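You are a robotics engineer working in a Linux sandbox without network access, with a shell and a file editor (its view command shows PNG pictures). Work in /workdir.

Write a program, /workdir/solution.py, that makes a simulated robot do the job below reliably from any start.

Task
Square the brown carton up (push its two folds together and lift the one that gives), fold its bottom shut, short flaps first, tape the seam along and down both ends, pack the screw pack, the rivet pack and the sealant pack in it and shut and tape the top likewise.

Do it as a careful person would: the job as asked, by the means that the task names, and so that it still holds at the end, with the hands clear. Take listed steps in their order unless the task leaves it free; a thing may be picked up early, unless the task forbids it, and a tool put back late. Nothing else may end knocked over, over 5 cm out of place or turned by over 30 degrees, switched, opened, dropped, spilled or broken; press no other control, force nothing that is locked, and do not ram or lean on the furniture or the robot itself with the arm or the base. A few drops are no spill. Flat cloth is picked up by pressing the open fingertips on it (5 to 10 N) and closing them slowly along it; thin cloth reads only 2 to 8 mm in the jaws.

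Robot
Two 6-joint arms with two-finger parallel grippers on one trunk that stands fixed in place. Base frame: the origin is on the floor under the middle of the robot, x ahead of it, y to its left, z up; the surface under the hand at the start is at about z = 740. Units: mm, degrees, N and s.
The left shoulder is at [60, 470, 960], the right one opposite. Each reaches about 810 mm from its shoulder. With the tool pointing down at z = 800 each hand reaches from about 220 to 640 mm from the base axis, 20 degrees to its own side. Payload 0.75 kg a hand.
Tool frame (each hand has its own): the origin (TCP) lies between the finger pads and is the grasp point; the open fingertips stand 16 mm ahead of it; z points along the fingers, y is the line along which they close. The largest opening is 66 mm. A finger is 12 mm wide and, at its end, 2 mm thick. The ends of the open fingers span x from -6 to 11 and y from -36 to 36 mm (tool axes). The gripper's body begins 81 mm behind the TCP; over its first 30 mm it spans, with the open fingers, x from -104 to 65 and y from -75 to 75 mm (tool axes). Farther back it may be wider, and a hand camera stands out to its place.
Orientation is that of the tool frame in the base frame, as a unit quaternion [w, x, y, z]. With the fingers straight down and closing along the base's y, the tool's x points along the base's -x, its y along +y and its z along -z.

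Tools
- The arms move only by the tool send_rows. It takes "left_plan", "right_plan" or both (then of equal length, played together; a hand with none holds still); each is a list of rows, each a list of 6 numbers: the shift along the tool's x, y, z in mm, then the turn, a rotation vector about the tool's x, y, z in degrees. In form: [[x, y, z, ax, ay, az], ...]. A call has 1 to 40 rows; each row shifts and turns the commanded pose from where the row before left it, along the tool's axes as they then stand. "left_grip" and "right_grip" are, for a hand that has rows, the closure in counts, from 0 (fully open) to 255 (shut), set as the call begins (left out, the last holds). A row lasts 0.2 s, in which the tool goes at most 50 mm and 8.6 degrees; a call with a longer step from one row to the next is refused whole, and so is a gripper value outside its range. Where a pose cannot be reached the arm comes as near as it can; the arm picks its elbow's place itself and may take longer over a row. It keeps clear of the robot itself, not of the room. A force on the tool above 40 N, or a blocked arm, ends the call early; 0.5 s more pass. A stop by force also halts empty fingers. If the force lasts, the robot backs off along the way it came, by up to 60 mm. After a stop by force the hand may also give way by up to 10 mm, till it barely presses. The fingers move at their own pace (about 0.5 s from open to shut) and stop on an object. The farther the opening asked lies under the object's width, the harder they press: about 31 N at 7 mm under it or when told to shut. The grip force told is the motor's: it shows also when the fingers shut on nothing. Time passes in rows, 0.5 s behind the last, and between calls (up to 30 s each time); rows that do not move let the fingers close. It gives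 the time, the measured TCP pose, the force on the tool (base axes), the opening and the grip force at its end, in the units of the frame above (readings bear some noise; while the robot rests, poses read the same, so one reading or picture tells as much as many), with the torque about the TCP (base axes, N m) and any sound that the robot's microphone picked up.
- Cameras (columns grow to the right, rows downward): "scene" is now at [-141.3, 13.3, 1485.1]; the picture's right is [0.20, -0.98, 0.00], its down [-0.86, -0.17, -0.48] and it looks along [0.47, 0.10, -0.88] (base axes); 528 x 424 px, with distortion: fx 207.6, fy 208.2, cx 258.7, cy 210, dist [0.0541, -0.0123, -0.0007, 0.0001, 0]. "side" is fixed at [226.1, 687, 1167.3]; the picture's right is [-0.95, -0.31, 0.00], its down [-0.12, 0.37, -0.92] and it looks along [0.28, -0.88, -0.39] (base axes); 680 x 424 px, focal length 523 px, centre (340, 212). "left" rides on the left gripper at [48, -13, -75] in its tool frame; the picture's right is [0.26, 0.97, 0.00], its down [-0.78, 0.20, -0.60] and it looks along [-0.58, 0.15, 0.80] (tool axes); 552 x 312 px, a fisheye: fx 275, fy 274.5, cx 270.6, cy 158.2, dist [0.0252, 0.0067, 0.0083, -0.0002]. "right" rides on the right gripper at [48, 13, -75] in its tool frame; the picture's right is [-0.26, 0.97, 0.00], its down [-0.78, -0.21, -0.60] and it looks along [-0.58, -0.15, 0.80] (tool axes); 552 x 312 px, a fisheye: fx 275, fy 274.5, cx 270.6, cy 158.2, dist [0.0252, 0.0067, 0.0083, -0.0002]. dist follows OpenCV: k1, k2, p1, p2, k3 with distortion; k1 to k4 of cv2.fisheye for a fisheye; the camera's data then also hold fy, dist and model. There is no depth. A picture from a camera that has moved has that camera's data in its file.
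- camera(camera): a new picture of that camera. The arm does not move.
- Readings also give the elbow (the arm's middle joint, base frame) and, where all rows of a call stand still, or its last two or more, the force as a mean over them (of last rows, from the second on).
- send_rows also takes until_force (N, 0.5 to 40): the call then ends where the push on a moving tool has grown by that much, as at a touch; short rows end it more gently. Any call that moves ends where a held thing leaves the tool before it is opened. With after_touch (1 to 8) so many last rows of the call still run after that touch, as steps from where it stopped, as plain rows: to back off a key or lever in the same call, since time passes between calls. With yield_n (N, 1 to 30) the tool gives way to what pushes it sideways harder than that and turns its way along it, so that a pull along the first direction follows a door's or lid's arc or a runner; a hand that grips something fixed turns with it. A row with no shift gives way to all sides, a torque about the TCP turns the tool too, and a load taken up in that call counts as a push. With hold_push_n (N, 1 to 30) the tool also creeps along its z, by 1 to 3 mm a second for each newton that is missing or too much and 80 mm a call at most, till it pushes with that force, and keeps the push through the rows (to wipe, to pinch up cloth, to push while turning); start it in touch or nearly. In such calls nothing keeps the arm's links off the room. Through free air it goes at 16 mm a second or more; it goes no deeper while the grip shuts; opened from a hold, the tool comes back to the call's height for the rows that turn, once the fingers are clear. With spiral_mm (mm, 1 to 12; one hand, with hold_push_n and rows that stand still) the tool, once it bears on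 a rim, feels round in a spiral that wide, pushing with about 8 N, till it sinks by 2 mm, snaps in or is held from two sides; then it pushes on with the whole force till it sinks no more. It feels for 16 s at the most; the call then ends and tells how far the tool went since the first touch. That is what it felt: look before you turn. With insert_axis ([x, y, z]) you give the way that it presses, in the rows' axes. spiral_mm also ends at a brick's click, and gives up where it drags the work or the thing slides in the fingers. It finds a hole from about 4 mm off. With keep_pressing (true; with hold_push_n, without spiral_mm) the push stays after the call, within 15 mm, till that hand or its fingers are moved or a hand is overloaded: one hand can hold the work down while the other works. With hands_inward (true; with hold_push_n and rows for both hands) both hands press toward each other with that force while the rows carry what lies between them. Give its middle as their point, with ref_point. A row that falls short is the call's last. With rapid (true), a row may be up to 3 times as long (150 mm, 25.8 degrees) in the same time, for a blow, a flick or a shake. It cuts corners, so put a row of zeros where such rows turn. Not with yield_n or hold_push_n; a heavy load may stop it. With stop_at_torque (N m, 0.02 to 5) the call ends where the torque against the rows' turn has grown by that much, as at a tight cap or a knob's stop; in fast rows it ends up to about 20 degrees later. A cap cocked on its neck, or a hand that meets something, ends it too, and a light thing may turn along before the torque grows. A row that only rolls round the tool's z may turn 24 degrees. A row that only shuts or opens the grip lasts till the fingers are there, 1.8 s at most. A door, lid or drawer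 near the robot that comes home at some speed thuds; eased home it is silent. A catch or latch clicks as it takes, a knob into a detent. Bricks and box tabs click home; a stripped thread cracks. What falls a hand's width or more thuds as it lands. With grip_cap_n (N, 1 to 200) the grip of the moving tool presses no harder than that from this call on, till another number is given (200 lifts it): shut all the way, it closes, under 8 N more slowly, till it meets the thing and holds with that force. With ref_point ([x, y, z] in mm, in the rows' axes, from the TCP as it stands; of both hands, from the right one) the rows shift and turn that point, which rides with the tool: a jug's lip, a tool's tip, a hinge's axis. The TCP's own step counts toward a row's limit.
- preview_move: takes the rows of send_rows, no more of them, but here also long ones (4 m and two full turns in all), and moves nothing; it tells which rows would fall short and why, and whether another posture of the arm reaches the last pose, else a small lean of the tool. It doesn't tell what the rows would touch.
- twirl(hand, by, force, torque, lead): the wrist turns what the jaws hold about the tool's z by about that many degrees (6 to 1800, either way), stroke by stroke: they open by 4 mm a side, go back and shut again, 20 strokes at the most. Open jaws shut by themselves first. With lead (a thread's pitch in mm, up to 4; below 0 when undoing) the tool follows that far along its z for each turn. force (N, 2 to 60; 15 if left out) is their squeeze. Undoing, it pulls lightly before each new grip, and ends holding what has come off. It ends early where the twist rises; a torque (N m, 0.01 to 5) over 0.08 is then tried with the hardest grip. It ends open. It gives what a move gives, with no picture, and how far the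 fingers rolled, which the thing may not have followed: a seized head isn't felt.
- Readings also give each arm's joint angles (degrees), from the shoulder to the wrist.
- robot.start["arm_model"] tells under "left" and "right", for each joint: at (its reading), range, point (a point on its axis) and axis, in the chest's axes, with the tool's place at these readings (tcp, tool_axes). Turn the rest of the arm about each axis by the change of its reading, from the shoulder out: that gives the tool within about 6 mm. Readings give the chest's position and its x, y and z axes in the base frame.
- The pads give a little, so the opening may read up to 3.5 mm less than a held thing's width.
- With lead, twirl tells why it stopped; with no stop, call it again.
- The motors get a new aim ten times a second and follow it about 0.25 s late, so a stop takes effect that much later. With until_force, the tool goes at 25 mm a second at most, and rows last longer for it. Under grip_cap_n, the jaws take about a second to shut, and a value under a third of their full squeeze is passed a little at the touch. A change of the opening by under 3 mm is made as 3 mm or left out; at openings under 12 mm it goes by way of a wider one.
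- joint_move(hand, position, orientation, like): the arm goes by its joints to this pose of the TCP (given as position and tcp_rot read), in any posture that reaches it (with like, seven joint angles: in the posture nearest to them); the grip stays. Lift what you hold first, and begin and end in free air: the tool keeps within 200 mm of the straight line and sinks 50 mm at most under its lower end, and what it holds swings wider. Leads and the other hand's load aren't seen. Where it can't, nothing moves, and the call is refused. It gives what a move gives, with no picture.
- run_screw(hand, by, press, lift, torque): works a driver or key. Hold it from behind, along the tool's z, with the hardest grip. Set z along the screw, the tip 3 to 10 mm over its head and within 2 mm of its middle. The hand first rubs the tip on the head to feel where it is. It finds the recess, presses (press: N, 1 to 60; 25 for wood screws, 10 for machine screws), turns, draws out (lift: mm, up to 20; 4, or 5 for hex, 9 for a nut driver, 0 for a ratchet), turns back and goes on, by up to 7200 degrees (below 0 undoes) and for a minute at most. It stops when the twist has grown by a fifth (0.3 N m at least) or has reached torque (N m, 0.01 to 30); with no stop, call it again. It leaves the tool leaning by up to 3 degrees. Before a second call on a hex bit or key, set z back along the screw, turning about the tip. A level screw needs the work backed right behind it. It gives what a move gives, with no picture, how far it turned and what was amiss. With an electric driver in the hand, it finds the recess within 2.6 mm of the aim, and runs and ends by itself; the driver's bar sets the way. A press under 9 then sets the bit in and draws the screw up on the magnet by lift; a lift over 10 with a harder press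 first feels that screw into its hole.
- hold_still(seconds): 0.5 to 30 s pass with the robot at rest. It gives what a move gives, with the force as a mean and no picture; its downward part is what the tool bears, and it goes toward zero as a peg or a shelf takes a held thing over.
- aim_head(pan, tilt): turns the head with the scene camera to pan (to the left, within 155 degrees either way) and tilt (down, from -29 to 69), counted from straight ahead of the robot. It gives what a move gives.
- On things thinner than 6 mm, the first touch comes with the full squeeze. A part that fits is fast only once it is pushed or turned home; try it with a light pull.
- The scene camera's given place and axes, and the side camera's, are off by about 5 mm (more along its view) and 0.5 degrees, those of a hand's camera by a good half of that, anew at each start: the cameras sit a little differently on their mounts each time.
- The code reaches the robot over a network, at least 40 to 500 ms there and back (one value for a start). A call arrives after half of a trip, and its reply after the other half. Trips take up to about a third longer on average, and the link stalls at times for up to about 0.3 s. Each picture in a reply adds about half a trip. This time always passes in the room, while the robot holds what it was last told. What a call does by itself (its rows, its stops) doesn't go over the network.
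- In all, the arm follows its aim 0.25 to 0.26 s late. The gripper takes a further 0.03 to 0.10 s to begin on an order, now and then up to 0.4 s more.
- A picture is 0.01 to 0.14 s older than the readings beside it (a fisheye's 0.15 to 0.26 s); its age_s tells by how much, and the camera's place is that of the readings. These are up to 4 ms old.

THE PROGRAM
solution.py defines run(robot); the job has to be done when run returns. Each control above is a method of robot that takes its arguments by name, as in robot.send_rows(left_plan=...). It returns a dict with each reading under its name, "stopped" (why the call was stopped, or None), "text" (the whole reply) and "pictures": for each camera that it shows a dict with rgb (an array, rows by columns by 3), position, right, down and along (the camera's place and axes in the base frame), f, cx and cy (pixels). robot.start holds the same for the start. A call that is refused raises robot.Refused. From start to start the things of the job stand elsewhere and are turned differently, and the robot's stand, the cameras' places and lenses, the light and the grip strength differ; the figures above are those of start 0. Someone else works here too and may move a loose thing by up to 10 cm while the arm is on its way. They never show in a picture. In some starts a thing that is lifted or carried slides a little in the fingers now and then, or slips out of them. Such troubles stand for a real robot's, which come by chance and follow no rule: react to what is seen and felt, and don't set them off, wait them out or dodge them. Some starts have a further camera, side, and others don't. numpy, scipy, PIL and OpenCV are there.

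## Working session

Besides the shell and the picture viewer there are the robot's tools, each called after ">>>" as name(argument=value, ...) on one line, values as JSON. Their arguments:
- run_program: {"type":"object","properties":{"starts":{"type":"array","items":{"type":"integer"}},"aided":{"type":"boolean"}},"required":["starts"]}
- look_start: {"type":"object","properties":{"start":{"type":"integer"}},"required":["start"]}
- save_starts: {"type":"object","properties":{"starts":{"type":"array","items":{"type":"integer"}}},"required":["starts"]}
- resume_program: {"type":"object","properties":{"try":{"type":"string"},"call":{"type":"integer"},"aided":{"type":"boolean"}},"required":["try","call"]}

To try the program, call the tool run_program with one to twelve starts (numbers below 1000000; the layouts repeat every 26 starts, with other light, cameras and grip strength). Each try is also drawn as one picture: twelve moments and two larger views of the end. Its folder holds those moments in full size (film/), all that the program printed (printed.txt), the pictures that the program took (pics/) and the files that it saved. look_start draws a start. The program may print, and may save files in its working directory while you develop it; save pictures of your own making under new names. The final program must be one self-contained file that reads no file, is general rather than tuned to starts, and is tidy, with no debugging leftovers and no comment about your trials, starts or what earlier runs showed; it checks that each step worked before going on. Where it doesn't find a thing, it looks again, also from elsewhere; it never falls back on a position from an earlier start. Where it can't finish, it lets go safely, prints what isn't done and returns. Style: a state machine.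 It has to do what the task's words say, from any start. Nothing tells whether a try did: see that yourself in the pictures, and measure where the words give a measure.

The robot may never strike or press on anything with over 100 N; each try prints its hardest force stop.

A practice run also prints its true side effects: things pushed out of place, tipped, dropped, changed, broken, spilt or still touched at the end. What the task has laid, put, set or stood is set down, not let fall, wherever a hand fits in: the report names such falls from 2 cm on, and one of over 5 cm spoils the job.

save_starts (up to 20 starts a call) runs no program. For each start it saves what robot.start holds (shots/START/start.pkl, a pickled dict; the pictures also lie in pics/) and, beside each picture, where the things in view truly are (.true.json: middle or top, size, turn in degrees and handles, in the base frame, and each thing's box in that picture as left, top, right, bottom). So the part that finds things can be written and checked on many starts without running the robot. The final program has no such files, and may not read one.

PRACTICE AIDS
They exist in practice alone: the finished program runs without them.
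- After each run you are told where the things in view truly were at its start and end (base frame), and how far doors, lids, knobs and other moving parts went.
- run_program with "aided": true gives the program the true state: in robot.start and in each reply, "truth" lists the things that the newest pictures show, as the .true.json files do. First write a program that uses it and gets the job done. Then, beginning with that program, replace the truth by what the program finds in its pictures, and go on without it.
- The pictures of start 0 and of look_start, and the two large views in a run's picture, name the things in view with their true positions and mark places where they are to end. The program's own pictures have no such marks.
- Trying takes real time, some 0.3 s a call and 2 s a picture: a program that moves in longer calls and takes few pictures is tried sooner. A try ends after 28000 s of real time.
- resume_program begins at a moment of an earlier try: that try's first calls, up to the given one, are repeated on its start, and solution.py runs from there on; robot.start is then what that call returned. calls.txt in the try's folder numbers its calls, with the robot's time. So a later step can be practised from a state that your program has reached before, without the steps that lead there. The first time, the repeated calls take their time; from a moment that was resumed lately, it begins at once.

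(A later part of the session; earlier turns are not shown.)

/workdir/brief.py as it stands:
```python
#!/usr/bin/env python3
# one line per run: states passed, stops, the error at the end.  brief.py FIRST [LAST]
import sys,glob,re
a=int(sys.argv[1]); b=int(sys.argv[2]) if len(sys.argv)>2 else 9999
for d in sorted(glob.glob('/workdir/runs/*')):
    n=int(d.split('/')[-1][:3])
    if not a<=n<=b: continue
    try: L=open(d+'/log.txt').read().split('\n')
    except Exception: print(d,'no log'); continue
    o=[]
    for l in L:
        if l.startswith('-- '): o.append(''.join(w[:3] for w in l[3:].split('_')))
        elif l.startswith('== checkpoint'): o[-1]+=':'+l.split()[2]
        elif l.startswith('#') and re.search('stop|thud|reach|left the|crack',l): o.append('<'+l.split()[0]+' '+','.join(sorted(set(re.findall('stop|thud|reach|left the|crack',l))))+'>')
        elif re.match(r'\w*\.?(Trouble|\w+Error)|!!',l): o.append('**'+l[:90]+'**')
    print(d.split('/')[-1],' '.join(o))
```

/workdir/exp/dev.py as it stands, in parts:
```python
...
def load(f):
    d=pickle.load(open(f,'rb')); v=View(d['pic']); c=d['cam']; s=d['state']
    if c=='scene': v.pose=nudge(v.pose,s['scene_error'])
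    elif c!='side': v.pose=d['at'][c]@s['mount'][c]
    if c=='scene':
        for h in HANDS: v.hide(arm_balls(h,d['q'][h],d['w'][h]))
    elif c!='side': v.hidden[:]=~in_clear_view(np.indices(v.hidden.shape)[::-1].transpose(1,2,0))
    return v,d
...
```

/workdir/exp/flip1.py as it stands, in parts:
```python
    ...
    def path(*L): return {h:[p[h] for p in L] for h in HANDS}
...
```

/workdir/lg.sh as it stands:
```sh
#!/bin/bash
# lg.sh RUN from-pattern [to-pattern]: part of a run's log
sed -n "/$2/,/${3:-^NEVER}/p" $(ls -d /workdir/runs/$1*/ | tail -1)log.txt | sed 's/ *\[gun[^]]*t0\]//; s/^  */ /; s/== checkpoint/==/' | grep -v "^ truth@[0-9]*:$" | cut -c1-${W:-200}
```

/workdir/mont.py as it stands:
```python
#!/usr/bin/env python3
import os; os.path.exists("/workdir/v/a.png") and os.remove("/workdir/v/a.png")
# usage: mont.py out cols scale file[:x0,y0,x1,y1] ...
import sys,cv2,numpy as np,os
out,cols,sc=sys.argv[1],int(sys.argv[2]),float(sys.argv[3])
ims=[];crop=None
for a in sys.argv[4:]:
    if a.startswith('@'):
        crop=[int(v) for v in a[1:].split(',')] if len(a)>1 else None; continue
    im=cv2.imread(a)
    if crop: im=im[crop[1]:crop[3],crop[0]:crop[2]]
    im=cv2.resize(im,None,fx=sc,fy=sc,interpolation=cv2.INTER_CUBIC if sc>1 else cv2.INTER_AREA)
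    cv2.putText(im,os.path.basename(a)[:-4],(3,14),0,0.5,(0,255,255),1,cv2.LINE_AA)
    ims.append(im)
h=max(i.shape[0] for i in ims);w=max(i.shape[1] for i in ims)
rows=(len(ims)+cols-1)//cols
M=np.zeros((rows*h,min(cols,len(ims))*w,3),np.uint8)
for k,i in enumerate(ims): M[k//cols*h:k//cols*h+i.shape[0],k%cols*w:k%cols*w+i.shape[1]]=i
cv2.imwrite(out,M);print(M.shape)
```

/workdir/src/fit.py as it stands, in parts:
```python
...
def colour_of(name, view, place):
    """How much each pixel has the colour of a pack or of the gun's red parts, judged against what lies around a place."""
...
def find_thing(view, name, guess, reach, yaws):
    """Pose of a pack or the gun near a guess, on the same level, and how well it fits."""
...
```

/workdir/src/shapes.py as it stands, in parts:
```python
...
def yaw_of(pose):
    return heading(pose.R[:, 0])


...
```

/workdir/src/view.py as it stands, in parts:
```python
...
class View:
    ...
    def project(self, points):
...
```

```bash
cd /workdir && ./brief.py 85
```

```text
085_start27 sur:47 cleben:73 cleben:99 cleben **!! dev.Trouble: no hand can get at it**:110 rec:116 cleben **!! dev.Trouble: no hand can get at it**:127 rec:133 cleben **!! dev.Trouble: no hand can get at it**:144 rec:150 cleben **!! dev.Trouble: no hand can get at it**:161 rec:167 cleben **!! dev.Trouble: no hand can get at it**:178 **!! gave up**
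085_start28 sur:47 cleben:66 cleben:85 cleben:104 cleben:106 shifla:111 shifla:116 shifla:118 squ:132 sta:142 ove:149 follef:156 folrig:169 follon <#173 left the,stop> **!! dev.Trouble: an arm was stopped on its way**:176 rec <#178 left the,stop> <#179 left the,stop> <#182 left the,stop> **!! dev.Trouble: the carton cannot be made out**:196 rec **!! dev.Trouble: the carton cannot be made out**:218 rec **!! dev.Trouble: the carton cannot be made out**:238 rec **!! dev.Trouble: the carton cannot be made out**:258 **!! gave up**
085_start29 sur:47 cleben:66 cleben:85 cleben:104 cleben:106 shifla:111 shifla:113 squ:128 sta:138 ove:145 follef:152 folrig:165 follon:182 keeshu:185 fetgun:198 seagun:206 tap **!! dev.Trouble: the right hand cannot get to [360. 152. 981.]**:228 rec:242 shuaga:249 keeshu:252 fetgun:265 seagun:273 tap **!! dev.Trouble: the left hand cannot get to [505. -67. 972.]**:286 rec:299 shuaga:306 keeshu:309 fetgun:322 seagun:330 tap **!! dev.Trouble: the left hand cannot get to [506. -68. 972.]**:343 rec:356 shuaga:363 keeshu:366 fetgun:379 seagun:387 tap **!! dev.Trouble: the left hand cannot get to [507. -70. 972.]**:400 rec <#408 reach> **!! Refused: it found no way there; nothing moved**:411 **!! gave up**
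085_start31 sur:47 cleben:66 cleben:85 cleben:104 cleben:106 shifla:111 shifla:116 shifla:118 squ:132 sta:142 ove:149 follef:156 folrig:169 follon:186 keeshu:189 fetgun:202 seagun:210 tap <#239 left the,stop,thud> **!! dev.Trouble: an arm was stopped on its way**:242 rec:253 sta **!! dev.Trouble: the right hand has missed its flap**:260 rec:267 shuaga **!! dev.Trouble: the right hand cannot get to [ 623. -304. 1074.]**:270 rec:277 shuaga **!! dev.Trouble: the right hand cannot get to [ 622. -305. 1074.]**:280 rec:287 shuaga **!! dev.Trouble: the right hand cannot get to [ 622. -305. 1074.]**:290 **!! gave up**
085_start34 sur:51 cleben:70 cleben:89 cleben:108 cleben:110 shifla:115 shifla:120 shifla:122 squ:137 sta:147 ove:154 follef:161 folrig:174 follon **!! dev.Trouble: the carton is not as it should be**:181 rec <#184 thud> **!! dev.Trouble: the carton cannot be made out**:201 rec **!! dev.Trouble: the carton cannot be made out**:221 rec **!! dev.Trouble: the carton cannot be made out**:241 rec **!! dev.Trouble: the carton cannot be made out**:261 **!! gave up**
085_start35 sur:47 cleben:66 cleben **!! dev.Trouble: the rivet pack is no longer where it was**:74 rec:80 cleben:99 cleben:118 cleben:120 shifla:125 shifla:130 shifla:132 squ:147 sta:157 ove:164 follef:171 folrig **!! dev.Trouble: the left hand has missed its flap**:176 rec:183 ove:190 follef:197 folrig:210 follon **!! dev.Trouble: the carton is not as it should be**:217 rec <#220 thud> **!! dev.Trouble: the carton cannot be made out**:237 rec **!! dev.Trouble: the carton cannot be made out**:257 **!! gave up**
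```

```bash
cd /workdir; W=190 ./lg.sh 085_start34 '-- overfold' '#186' | grep -v "^ truth@[0-9]*: *$"
```

```text
-- overfold
#148 t312 L[395 44 969] e[4 -1 0] a1 F[1 0 2] w0 R[502 -277 1061] e[-1 0 -1] a0 F[-8 -2 -3] w41
#149 t314 L[363 -2 908] e[2 1 -1] a0 F[-4 4 2] w0 R[494 -241 958] e[1 0 -1] a0 F[1 1 2] w41
#150 t316 R[495 -240 957] e[1 0 -3] a0 F[4 0 6] w2
#151 t324 L[333 -13 906] e[-3 -1 -5] a1 F[-2 1 -2] w0 R[502 -159 957] e[-1 3 -4] a1 F[9 6 2] w2
#152 t326 L[328 76 968] e[0 -2 -3] a0 F[3 -3 -2] w0 R[501 -160 957] e[-2 1 -2] a1 F[3 3 2] w2
 truth@153: [carton 320 -161 876 y-75 t90] lw=82 rw=82
 carton [407 -146] y-75 c83 moved [1 -3 0] fit 0.91 err [-2 5 0 1]
== 154 after overfold
-- fold_left
#155 t332 L[398 39 1051] e[1 1 -5] a0 F[0 -1 -2] w56
#156 t335 L[416 -12 1007] e[5 4 1] a1 F[-4 7 -2] w56
#157 t340 L[424 -76 971] e[22 7 42] a5 F[-9 17 20] w56 R[505 -169 956] e[2 -8 -3] a0 F[1 0 2] w2
 truth@158: [carton 328 -187 876 y-76 t90] lbf=63 lw=89 rw=89
#159 t344 L[378 0 1000] e[0 -2 -6] a0 F[5 -7 0] w56
 truth@160: [carton 326 -180 877 y-75 t90] lbf=39 lw=86 rw=86
 carton [414 -159] y-75 c90 moved [3 3 0] fit 0.86 err [-3 6 0 4]
== 161 after fold_left
-- fold_right
#162 t349 L[307 -89 991] e[2 0 4] a0 F[-4 7 1] w30
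#163 t351 L[305 -91 992] e[0 -3 5] a1 F[-3 3 1] w2
#164 t352 R[502 -167 957] e[-1 -5 -2] a1 F[-3 -2 -2] w30
#165 t354 R[510 -192 1046] e[-2 1 -2] a0 F[-5 -2 -3] w30
#166 t360 R[444 -352 1049] e[1 1 -2] a0 F[7 -1 1] w55
#167 t363 R[432 -303 1000] e[2 -4 -2] a0 F[6 -2 0] w55
#168 t368 L[310 -91 992] e[5 -3 4] a2 F[2 -4 4] w2 R[429 -240 947] e[4 -4 21] a3 F[-2 -7 37] w56
 truth@169: Ktf=3 [carton 336 -180 876 y-75 t90] ftf=-3 lbf=36 lw=89 rbf=82 rw=89
#170 t371 R[447 -320 1002] e[-1 1 1] a0 F[-6 0 -1] w55
 truth@171: [carton 333 -181 876 y-75 t90] lbf=36 lw=89 rbf=43 rw=89
 carton [417 -156] y-75 c90 moved [-2 4 1] fit 0.99 err [-3 3 0 1]
#172 t373 L[306 -91 989] e[0 -2 1] a1 F[-2 2 0] w30
#173 t374 L[288 -39 1025] e[-3 -2 -8] a1 F[4 -6 -2] w30
== 174 after fold_right
-- fold_long
 truth@178: [carton 304 -121 908 y-80 t99] fbf=-3 lbf=37 lw=88 rbf=43
 275, in fold_long 114, in see_carton
!! dev.Trouble: the carton is not as it should be
 truth@180: [carton 304 -120 908 y-80 t98] fbf=-3 lbf=37 lw=88 rbf=43
== 181 after fold_long
-- recover
#182 t383 L[288 -37 1025] e[-4 0 -8] a1 F[3 -4 -1] w30 R[448 -321 1003] e[0 0 1] a1 F[-4 0 0] w55
#183 t385 L[276 21 1077] e[0 -2 -7] a1 F[2 -5 0] w30
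#184 t389 L[378 471 1171] e[4 1 -4] a1 F[-1 0 -3] w30 heard: thud, thud
#185 t391 R[464 -377 1055] e[1 1 0] a0 F[-6 0 -2] w55
#186 t395 R[373 -471 1174] e[-1 -1 -1] a0 F[4 0 5] w55
```

```bash
cd /workdir/runs/085_start34 && ls p158* p169* p17[5-9]* p180* | grep png; ls ../085_start35/p21*png ../085_start28/p17*png
```

```text
p158_side.png
p169_side.png
p175_scene.png
p177_scene.png
p179_scene.png
p180_side.png
../085_start28/p170_scene.png
../085_start28/p174_scene.png
../085_start28/p175_side.png
../085_start35/p211_scene.png
../085_start35/p213_scene.png
../085_start35/p215_scene.png
../085_start35/p216_side.png
```

```bash
cd /workdir && for s in 28 29 31 35; do echo == $s; W=150 ./lg.sh 085_start$s '-- fold_left' '-- fold_long' | grep -A1 "^#.* L.* R.*w\|^!!" | grep -v "^--\|^==" | head -7; done
```

```text
== 28
#152 t327 L[415 -83 949] e[11 3 20] a3 F[-5 10 14] w56 R[502 -164 961] e[-1 -3 1] a0 F[-4 0 2] w3
 truth@153: [carton 330 -185 876 y-73 t90] lbf=88 lw=89 rw=89
#163 t354 L[308 -92 990] e[3 -3 2] a1 F[2 -4 6] w2 R[426 -237 947] e[2 0 21] a3 F[1 -6 35] w56
 truth@164: [carton 335 -179 876 y-73 t90] lbf=46 lw=88 rbf=82 rw=88
== 29
#148 t290 L[424 -76 970] e[17 7 41] a5 F[-7 15 20] w56 R[506 -166 962] e[3 -4 3] a0 F[-3 -2 4] w3
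 truth@149: [carton 332 -178 876 y-74 t90] fbf=-3 lbf=60 lw=86 rw=86
#159 t314 L[306 -83 993] e[1 -1 6] a1 F[0 2 9] w3 R[431 -223 926] e[1 3 0] a0 F[0 2 6] w56
 truth@160: [carton 336 -172 876 y-72 t90] lbf=31 lw=88 rbf=107 rw=88
== 31
#152 t339 L[418 -85 949] e[12 5 20] a2 F[-7 13 12] w56 R[504 -163 960] e[1 -2 1] a0 F[1 2 5] w3
 truth@153: [carton 333 -185 876 y-74 t90] lbf=88 lw=88 rw=88
#163 t366 L[307 -98 992] e[3 -3 5] a1 F[3 -1 5] w3 R[430 -240 948] e[3 1 22] a3 F[-1 -7 36] w56
 truth@164: [carton 338 -182 876 y-73 t90] lbf=46 lw=88 rbf=83 rw=88
== 35
#167 t323 L[425 -77 978] e[23 7 49] a5 F[-10 19 23] w57 R[506 -166 964] e[3 -5 4] a1 F[1 0 6] w2
 truth@168: [carton 324 -185 876 y-76 t90] lbf=63 lw=88 rw=88
!! dev.Trouble: the left hand has missed its flap
 truth@175: [carton 322 -179 876 y-76 t90] lbf=43 lw=86 rw=86
#177 t334 L[324 -80 993] e[3 -3 5] a1 F[-1 6 0] w16 R[504 -166 963] e[2 -5 4] a1 F[-1 0 0] w16
#178 t336 L[312 -19 1068] e[1 -2 -1] a0 F[0 -1 -3] w16
#184 t354 L[320 32 969] e[-2 -4 0] a0 F[-1 -2 1] w0 R[507 -207 1065] e[-6 1 3] a0 F[-10 -5 -5] w40
```

```bash
cd /workdir/runs && ../mont.py /workdir/v/a.png 3 1.7 @200,20,460,300 085_start34/p158_side.png 085_start34/p169_side.png 085_start34/p180_side.png
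```

```text
(476, 1326, 3)
```

View /workdir/v/a.png

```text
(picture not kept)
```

```bash
cd /workdir && W=230 ./lg.sh 085_start28 '-- fold_long' '#183' | grep -v "^==\|^--" | cut -c1-250; echo; W=170 ./lg.sh 085_start29 '-- fold_long' '-- fetch_gun' | head -24 | grep -v "^==\|^--"
```

```text
 truth@170: [carton 334 -180 876 y-73 t90] lbf=46 lw=87 rbf=44 rw=87
 carton [416 -159] y-75 c90 moved [1 1 0] fit 0.87 err [1 1 -2 3]
#171 t365 L[300 -46 977] e[5 1 0] a0 F[-2 4 0] w41 R[537 -274 972] e[-1 1 -1] a0 F[4 0 1] w41
#172 t368 L[310 -100 937] e[1 -3 1] a1 F[1 -1 7] w41 R[521 -219 932] e[-3 5 0] a1 F[0 1 6] w41
#173 t373 L[314 -98 947] e[0 0 0] a0 F[-2 2 4] w16 R[517 -219 945] e[0 0 0] a0 F[-1 0 3] w17 stopped in row 17 (left hand): the held thing left the tool
 278, in fold_long 151, in go
!! dev.Trouble: an arm was stopped on its way
 truth@175: Kbf=29 [carton 335 -187 876 y-73 t90] fbf=31 lbf=93 lw=92 rbf=88 rw=92
#177 t376 L[314 -99 947] e[0 -1 0] a1 F[-1 3 0] w17 R[518 -220 945] e[0 0 0] a0 F[4 -1 1] w17
#178 t378 L[336 -45 982] e[0 0 0] a0 F[0 2 -1] w17 stopped in row 5 (right hand): the held thing left the tool
#179 t380 L[362 6 1025] e[0 0 0] a0 F[-1 2 1] w16 stopped in row 4 (left hand): the held thing left the tool
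#180 t382 L[363 2 1033] e[0 -4 8] a1 F[-6 3 -1] w16
#181 t384 L[360 2 1030] e[-2 -3 4] a0 F[5 -5 -1] w16
#182 t387 R[496 -237 977] e[0 0 0] a0 F[-1 0 0] w17 stopped in row 5 (right hand): the held thing left the tool
#183 t390 R[371 -470 1182] e[-3 0 7] a2 F[0 1 -4] w17

 truth@166: [carton 328 -148 876 y-77 t90] lbf=30 lw=87 rbf=55
 carton [414 -129] y-78 c90 moved [-18 0 -5] fit 0.96 err [-3 4 -1 3]
#167 t324 L[302 -8 980] e[1 1 3] a1 F[-2 4 1] w41 R[531 -252 976] e[3 0 4] a0 F[1 -1 2] w41
#168 t327 L[314 -65 948] e[3 -4 12] a2 F[2 -4 8] w41 R[519 -200 932] e[1 1 0] a0 F[1 1 6] w41
#169 t331 L[321 -60 945] e[1 -1 4] a1 F[-2 0 6] w17 R[515 -201 945] e[3 1 8] a1 F[4 2 14] w16
#170 t332 L[327 -61 947] e[3 -3 10] a3 F[-1 -3 10] w6 R[510 -202 941] e[2 1 8] a1 F[2 1 23] w4
 truth@171: Kbf=44 [carton 336 -159 879 y-77 t90] fbf=42 lbf=87 lw=90 rbf=122
#172 t334 R[512 -202 945] e[1 0 2] a0 F[-7 -1 -3] w3
#173 t335 R[514 -201 948] e[3 1 5] a0 F[-4 0 -1] w16
#174 t337 R[497 -272 985] e[4 0 -1] a0 F[6 1 -1] w16
#175 t340 R[526 -200 1008] e[2 0 4] a1 F[-8 -2 -2] w0
#176 t344 L[318 -60 946] e[1 0 5] a1 F[4 -4 8] w3 R[466 -213 945] e[2 -1 1] a0 F[3 0 16] w0
#177 t345 L[322 -57 945] e[1 2 -1] a1 F[-4 5 -3] w3
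#178 t347 L[320 -58 946] e[0 2 0] a0 F[-1 3 2] w15
#179 t349 L[339 12 989] e[0 1 -2] a1 F[5 -5 -1] w16
#180 t351 L[338 -54 1010] e[-1 2 2] a0 F[-4 6 -2] w66
#181 t355 L[401 -40 948] e[4 4 1] a1 F[-1 2 20] w66
#183 t361 R[376 -470 1175] e[2 0 1] a0 F[4 0 3] w0
 truth@184: Kbf=90 [carton 330 -156 876 y-81 t90] fbf=90 lbf=90 lw=90 rbf=90
 carton [416 -142] y-81 c90 moved [13 -1 -2] fit 0.98 err [0 3 0 0]
 height 10.45084655022788
```

```bash
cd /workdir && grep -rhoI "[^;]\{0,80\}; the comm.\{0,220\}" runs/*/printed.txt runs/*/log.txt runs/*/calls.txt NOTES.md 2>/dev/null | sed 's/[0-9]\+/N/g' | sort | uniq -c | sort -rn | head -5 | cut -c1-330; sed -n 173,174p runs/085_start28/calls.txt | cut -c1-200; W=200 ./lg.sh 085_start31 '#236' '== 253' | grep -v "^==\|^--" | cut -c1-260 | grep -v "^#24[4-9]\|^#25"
```

```text
      1 pped in row N (left hand): the force on the tool changed by as much as was asked; the commanded pose now lies on the row's line, as far along as the tool got
      1 ped in row N (right hand): the force on the tool changed by as much as was asked; the commanded pose now lies on the row's line, as far along as the tool got"]
      1 ped in row N (right hand): the force on the tool changed by as much as was asked; the commanded pose now lies on the row's line, as far along as the tool got
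      1 orce on the tool passed its limit at N N (the readings are from after the stop); the commanded pose is now the measured one
      1 ed in row N (right hand): the force on the tool changed by as much as was asked; the commanded pose now lies on the row's line, as far along as the tool got
173 372.6 s send_rows
174 372.9 s camera
#236 t525 L[371 467 1176] e[-3 -3 1] a1 F[1 1 -3] w30
#237 t528 R[343 90 1066] e[1 3 -10] a1 F[1 7 -7] w22 heard: snap
#238 t533 R[446 -315 1195] e[1 2 1] a0 F[4 4 -3] w22
#239 t536 R[489 -508 1137] e[0 0 0] a0 F[0 0 2] w0 heard: thud stopped in row 9 (right hand): the held thing left the tool
 348, in tape 359, in lay_gun_down 151, in go
!! dev.Trouble: an arm was stopped on its way
 truth@241: Kbf=90 [carton 331 -187 876 y-76 t90] fbf=90 [gun 494 -593 794 y67 t90]
#243 t540 L[370 469 1185] e[-1 1 5] a1 F[0 -1 -4] w30 R[488 -509 1141] e[-1 -1 4] a1 F[2 1 -1] w16
 recognise fold_long:2420/0.71 shut_again:2482/0.89 overfold:2019/0.66 shift_flat:1526/0.19 overfold:1476/0.37 overfold:2035/0.65 overfold:2025/0.63 overfold:1539/0.39 stand:1520/0.25 stand:1465/0.23 
 truth@252: Kbf=90 [carton 331 -187 876 y-76 t90] fbf=90 [gun 494 -593 794 y67 t90]
 196, in stand 185, in pinch 17, in check
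!! dev.Trouble: the right hand has missed its flap
 truth@259: Kbf=90 [carton 407 -169 876 y-76 t90] fbf=90 ftf=-6 lbf=90 lw=90 [gun 494 -593 794 y67 t90]
#261 t573 L[370 470 1176] e[-4 0 1] a0 F[-1 0 -1] w30 R[383 -174 914] e[3 -2 1] a1 F[1 0 2] w16
#262 t575 L[353 469 1250] e[-1 -1 -2] a0 F[-4 2 -6] w30
#263 t576 L[375 470 1174] e[1 0 0] a0 F[5 1 3] w30
#264 t580 R[306 -192 1053] e[0 1 -2] a1 F[0 -1 -3] w16
#265 t585 R[374 -471 1174] e[0 -1 -1] a0 F[1 1 -4] w16
 recognise fold_long:1749/0.62 shut_again:2500/0.67 overfold:1413/0.59 shift_flat:1711/0.21 overfold:1222/0.29 overfold:1374/0.43 overfold:1404/0.57 overfold:986/0.36 stand:1516/0.22 stand:1477/0.18 s
 truth@266: Kbf=90 [carton 409 -169 876 y-76 t90] fbf=90 [gun 494 -593 794 y67 t90]
 293, in shut_again 72, in posture
!! dev.Trouble: the right hand cannot get to [ 623. -304. 1074.]
 truth@269: Kbf=90 [carton 409 -169 876 y-76 t90] fbf=90 [gun 494 -593 794 y67 t90]
#271 t593 L[374 469 1173] e[0 -1 -2] a0 F[3 0 1] w30 R[374 -471 1176] e[0 -1 1] a0 F[1 0 -2] w16
#272 t595 R[354 -472 1250] e[1 -2 -2] a0 F[-4 -1 -6] w16
#273 t596 R[377 -470 1176] e[3 0 1] a0 F[4 0 5] w16
#274 t598 L[352 468 1250] e[-1 -2 -2] a0 F[-4 1 -5] w30
#275 t599 L[374 467 1175] e[0 -3 0] a0 F[5 0 4] w30
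 recognise fold_long:1758/0.62 shut_again:2501/0.66 overfold:1427/0.58 shift_flat:1591/0.45 overfold:1190/0.28 overfold:1385/0.47 overfold:1407/0.58 overfold:999/0.39 stand:1426/0.23 stand:1395/0.24 s
 truth@276: Kbf=90 [carton 409 -169 876 y-76 t90] fbf=90 [gun 494 -593 794 y67 t90]
 293, in shut_again 72, in posture
!! dev.Trouble: the right hand cannot get to [ 622. -305. 1074.]
 truth@279: Kbf=90 [carton 409 -169 876 y-76 t90] fbf=90 [gun 494 -593 794 y67 t90]
#281 t607 L[373 467 1174] e[-1 -3 -1] a0 F[2 1 1] w30 R[377 -471 1174] e[3 -1 -1] a1 F[2 -1 2] w16
#282 t608 L[352 467 1251] e[-2 -3 -1] a0 F[-4 -1 -6] w30
#283 t610 L[375 467 1176] e[1 -3 1] a0 F[5 -1 4] w30
#284 t612 R[355 -472 1249] e[2 -2 -3] a0 F[-4 0 -7] w16
#285 t613 R[377 -471 1175] e[3 -1 0] a1 F[4 0 4] w16
 recognise fold_long:1757/0.61 shut_again:2503/0.66 overfold:1420/0.44 shift_flat:1591/0.46 overfold:1191/0.27 overfold:1405/0.58 overfold:1412/0.57 overfold:992/0.37 stand:1419/0.24 stand:1408/0.24 s
 truth@286: Kbf=90 [carton 409 -169 876 y-76 t90] fbf=90 [gun 494 -593 794 y67 t90]
 293, in shut_again 72, in posture
!! dev.Trouble: the right hand cannot get to [ 622. -305. 1074.]
 truth@289: Kbf=90 [carton 409 -169 876 y-76 t90] fbf=90 [gun 494 -593 794 y67 t90]
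!! gave up
#291 t620 L[374 468 1174] e[0 -2 -1] a0 F[4 0 2] w30 R[377 -471 1173] e[3 -1 -2] a1 F[3 2 2] w16
#292 t622 L[353 469 1250] e[-1 -1 -2] a1 F[-4 0 -5] w30
#293 t623 L[375 469 1175] e[1 -1 0] a0 F[4 -1 3] w30
#294 t625 R[355 -473 1249] e[2 -3 -3] a0 F[-3 -1 -6] w16
#295 t627 R[375 -472 1177] e[1 -2 3] a0 F[5 1 4] w16
```

```bash
cd /workdir && W=260 ./lg.sh 085_start27 'checkpoint 99' 'checkpoint 110' | grep -v "^==\|^--\|^#"; grep -h "seat\|true droop" runs/085_start31/log.txt | tr '\n' ' '; W=200 ./lg.sh 085_start31 '-- tape' '#236' | grep -o " R\[.*" | sed 's/ R\[[^]]*\] e\[[^]]*\] a[0-9]* F\[[^]]*\]//; s/heard: //' | tr '\n' ' '; python3 - <<'E'
import sys; sys.path.insert(0,'/workdir/exp')
from aid import *
v,d=load('runs/085_start27/p100_scene.pkl')
u=v.project(vec(591,114,757)); m=colour_of('sealant pack',v,PACK_AREAS[0][0])
f=lambda im:cv2.resize(im[int(u[1])-35:int(u[1])+35,int(u[0])-55:int(u[0])+55],None,fx=5,fy=5,interpolation=cv2.INTER_CUBIC)
cv2.imwrite('v/a.png',np.hstack([f(v.rgb[:,:,::-1]),f(cv2.cvtColor((m*255).astype(np.uint8),8))]))
for a in PACK_AREAS: p,s=find_thing(v,'sealant pack',*a,range(-90,90,12)); print(p.p,yaw_of(p),s)
E
```

```text
 scr [78 -88 833 0]  riv [78 2 833 0]  sea [595 115 740 57] fit 0.0 1.0 0.37 0.0 1.0 0.0 0.37 0.27 0.27 0.47 0.29 0.25 0.76 0.0 0.37
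 125, in clear_bench 85, in easiest
!! dev.Trouble: no hand can get at it
 truth@109: [carton 392 -99 742 y-58 t0]
-- seat_gun       seat [48.5 -3.2  5.9 -0.2  0.1] 0.9635671       true droop 45       seat [-3.6  1.5  0.3  0.4  1.4] 0.91069007       true droop -2 == checkpoint 210 after seat_gun  w22  w22  w22  w24  w25 rip  w26 rip  w22 snap, rip  w22 rip, rip, rip  w22 rip, rip, rip  w22  w22  w22  w22  w22  w22  w22  w22  w22 [264.9 204.4 740. ] -89.79788488019632 0.373134328358209
[219.9  34.  833. ] -89.80822571204992 0.2714285714285714
[ 267.8 -301.   740. ] -90.56428582291386 0.2708333333333333
```

View /workdir/v/a.png

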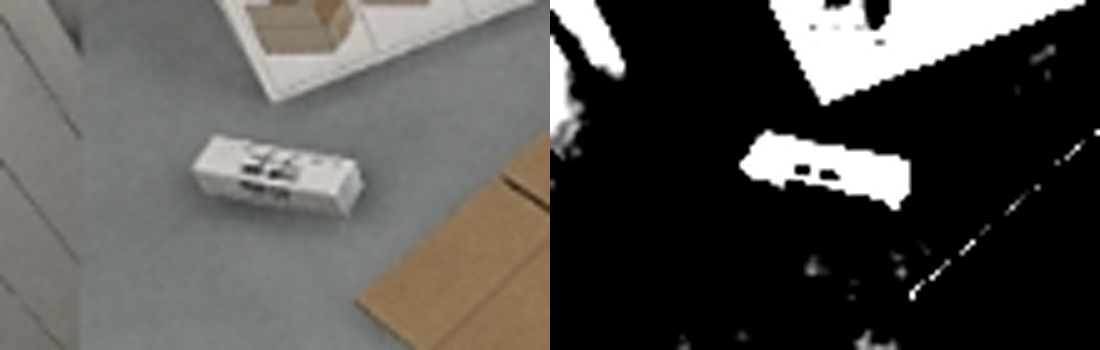

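```bash
cd /workdir && cat roller.py | head -20; ./roller.py 085_start31 | tail -6; ./roller.py 085_start29 | head -8;  W=120 ./lg.sh 085_start31 '#223' '#233' | grep "^#"
```

```text
#!/usr/bin/env python3
# true roller place in the carton's top frame for each picture of a run
import sys; sys.path.insert(0,'/workdir/exp')
from aid import *
for r in sys.argv[1:]:
  C=None
  for f in sorted(glob.glob(f'/workdir/runs/{r}*/p[0-9]*.pkl')):
    d=pickle.load(open(f,'rb')); S=d['truth']; t=S.get('red tape gun')
    if 'brown carton' in S: C=truth_carton(S,off=0*X)
    if not t or t['centre'][2]<800 or not C or abs(t['tilt']-90)>20: continue
    top=C.top()+1.5*BOARD*Z; c,h=top.inv()@t['centre'],top.inv()@t['handles'][0]
    lean=np.degrees(np.arctan2((c-h)[0],(h-c)[2])-np.arctan2(17.5,94)); R=axes(-Y,x=(sind(lean),0,-cosd(lean)))
    T=top.inv()@d['at']['right']; tl=np.degrees(np.arctan2(T.R[0,0],-T.R[2,0])); p=c+R@ROLLER; g=T@holding_gun(Pose()).inv()
    print(f.split('/')[-2][:3],f.split('/')[-1][:4],'roller',ints(p),'wall gap %.0f top gap %.0f lean %.0f tool %.0f'%(abs(p[0])-END-BOARD/2-ROLLER_RADIUS,p[2]-ROLLER_RADIUS,lean,tl),'grip off',ints(c+R@GUN_HANDLE-g@GUN_HANDLE),'w%.0f'%d['w']['right'],'carton off',ints((top.inv()@d['state']['carton'].top()).p[:2]))
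085 p209 roller [307 -8 -44] wall gap 171 top gap -57 lean -1 tool 0 grip off [-5 -1 0] w22 carton off [0 -5]
085 p217 roller [136 6 -34] wall gap -0 top gap -46 lean -39 tool -55 grip off [-7 8 -4] w26 carton off [0 -5]
085 p220 roller [10 5 12] wall gap -126 top gap -0 lean 5 tool 5 grip off [-7 8 -9] w22 carton off [0 -5]
085 p225 roller [-142 4 -17] wall gap 6 top gap -30 lean 70 tool 70 grip off [0 4 -8] w22 carton off [1 0]
085 p232 roller [-136 7 -66] wall gap -0 top gap -78 lean 69 tool 70 grip off [1 4 -8] w22 carton off [1 0]
085 p235 roller [-155 2 -73] wall gap 19 top gap -85 lean 59 tool 62 grip off [1 4 -10] w22 carton off [0 -2]
085 p205 roller [333 21 -47] wall gap 197 top gap -59 lean -1 tool -0 grip off [-1 -4 -4] w22 carton off [-1 0]
085 p213 roller [135 3 -26] wall gap -1 top gap -38 lean -42 tool -50 grip off [-4 1 -4] w24 carton off [-1 0]
085 p216 roller [16 3 11] wall gap -120 top gap -1 lean 4 tool 5 grip off [-1 2 -9] w22 carton off [-1 0]
085 p221 roller [-146 7 -18] wall gap 10 top gap -31 lean 62 tool 68 grip off [6 0 -8] w23 carton off [-1 3]
085 p226 roller [-137 10 -12] wall gap 1 top gap -25 lean 65 tool 87 grip off [3 2 -6] w29 carton off [-1 2]
085 p227 roller [-137 10 -12] wall gap 1 top gap -25 lean 65 tool 87 grip off [3 2 -6] w29 carton off [-1 2]
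085 p236 roller [287 64 11] wall gap 151 top gap -2 lean -5 tool -0 grip off [-2 -2 -9] w23 carton off [-29 -18]
085 p272 roller [297 57 -46] wall gap 161 top gap -59 lean -1 tool -0 grip off [-2 -2 -6] w22 carton off [0 -2]
#223 t497 R[374 -28 1133] e[2 0 6] a2 F[-1 -5 5] w22 heard: rip, rip, rip
#224 t505 R[333 126 1014] e[1 1 3] a0 F[-2 -10 -3] w22
#226 t506 R[335 123 1008] e[2 2 -3] a1 F[0 7 -4] w22
#227 t508 R[335 123 1007] e[2 1 -4] a1 F[0 10 -5] w22
#228 t509 R[336 121 1004] e[2 0 -5] a1 F[-2 4 -5] w22
#229 t510 R[338 120 998] e[5 -1 2] a1 F[0 4 -2] w22
#230 t512 R[338 120 983] e[5 -1 2] a0 F[-1 4 -1] w22
#231 t513 R[338 120 969] e[5 -1 0] a0 F[-1 1 -2] w22
#233 t515 R[336 121 970] e[3 0 -2] a0 F[0 -5 -3] w22
```

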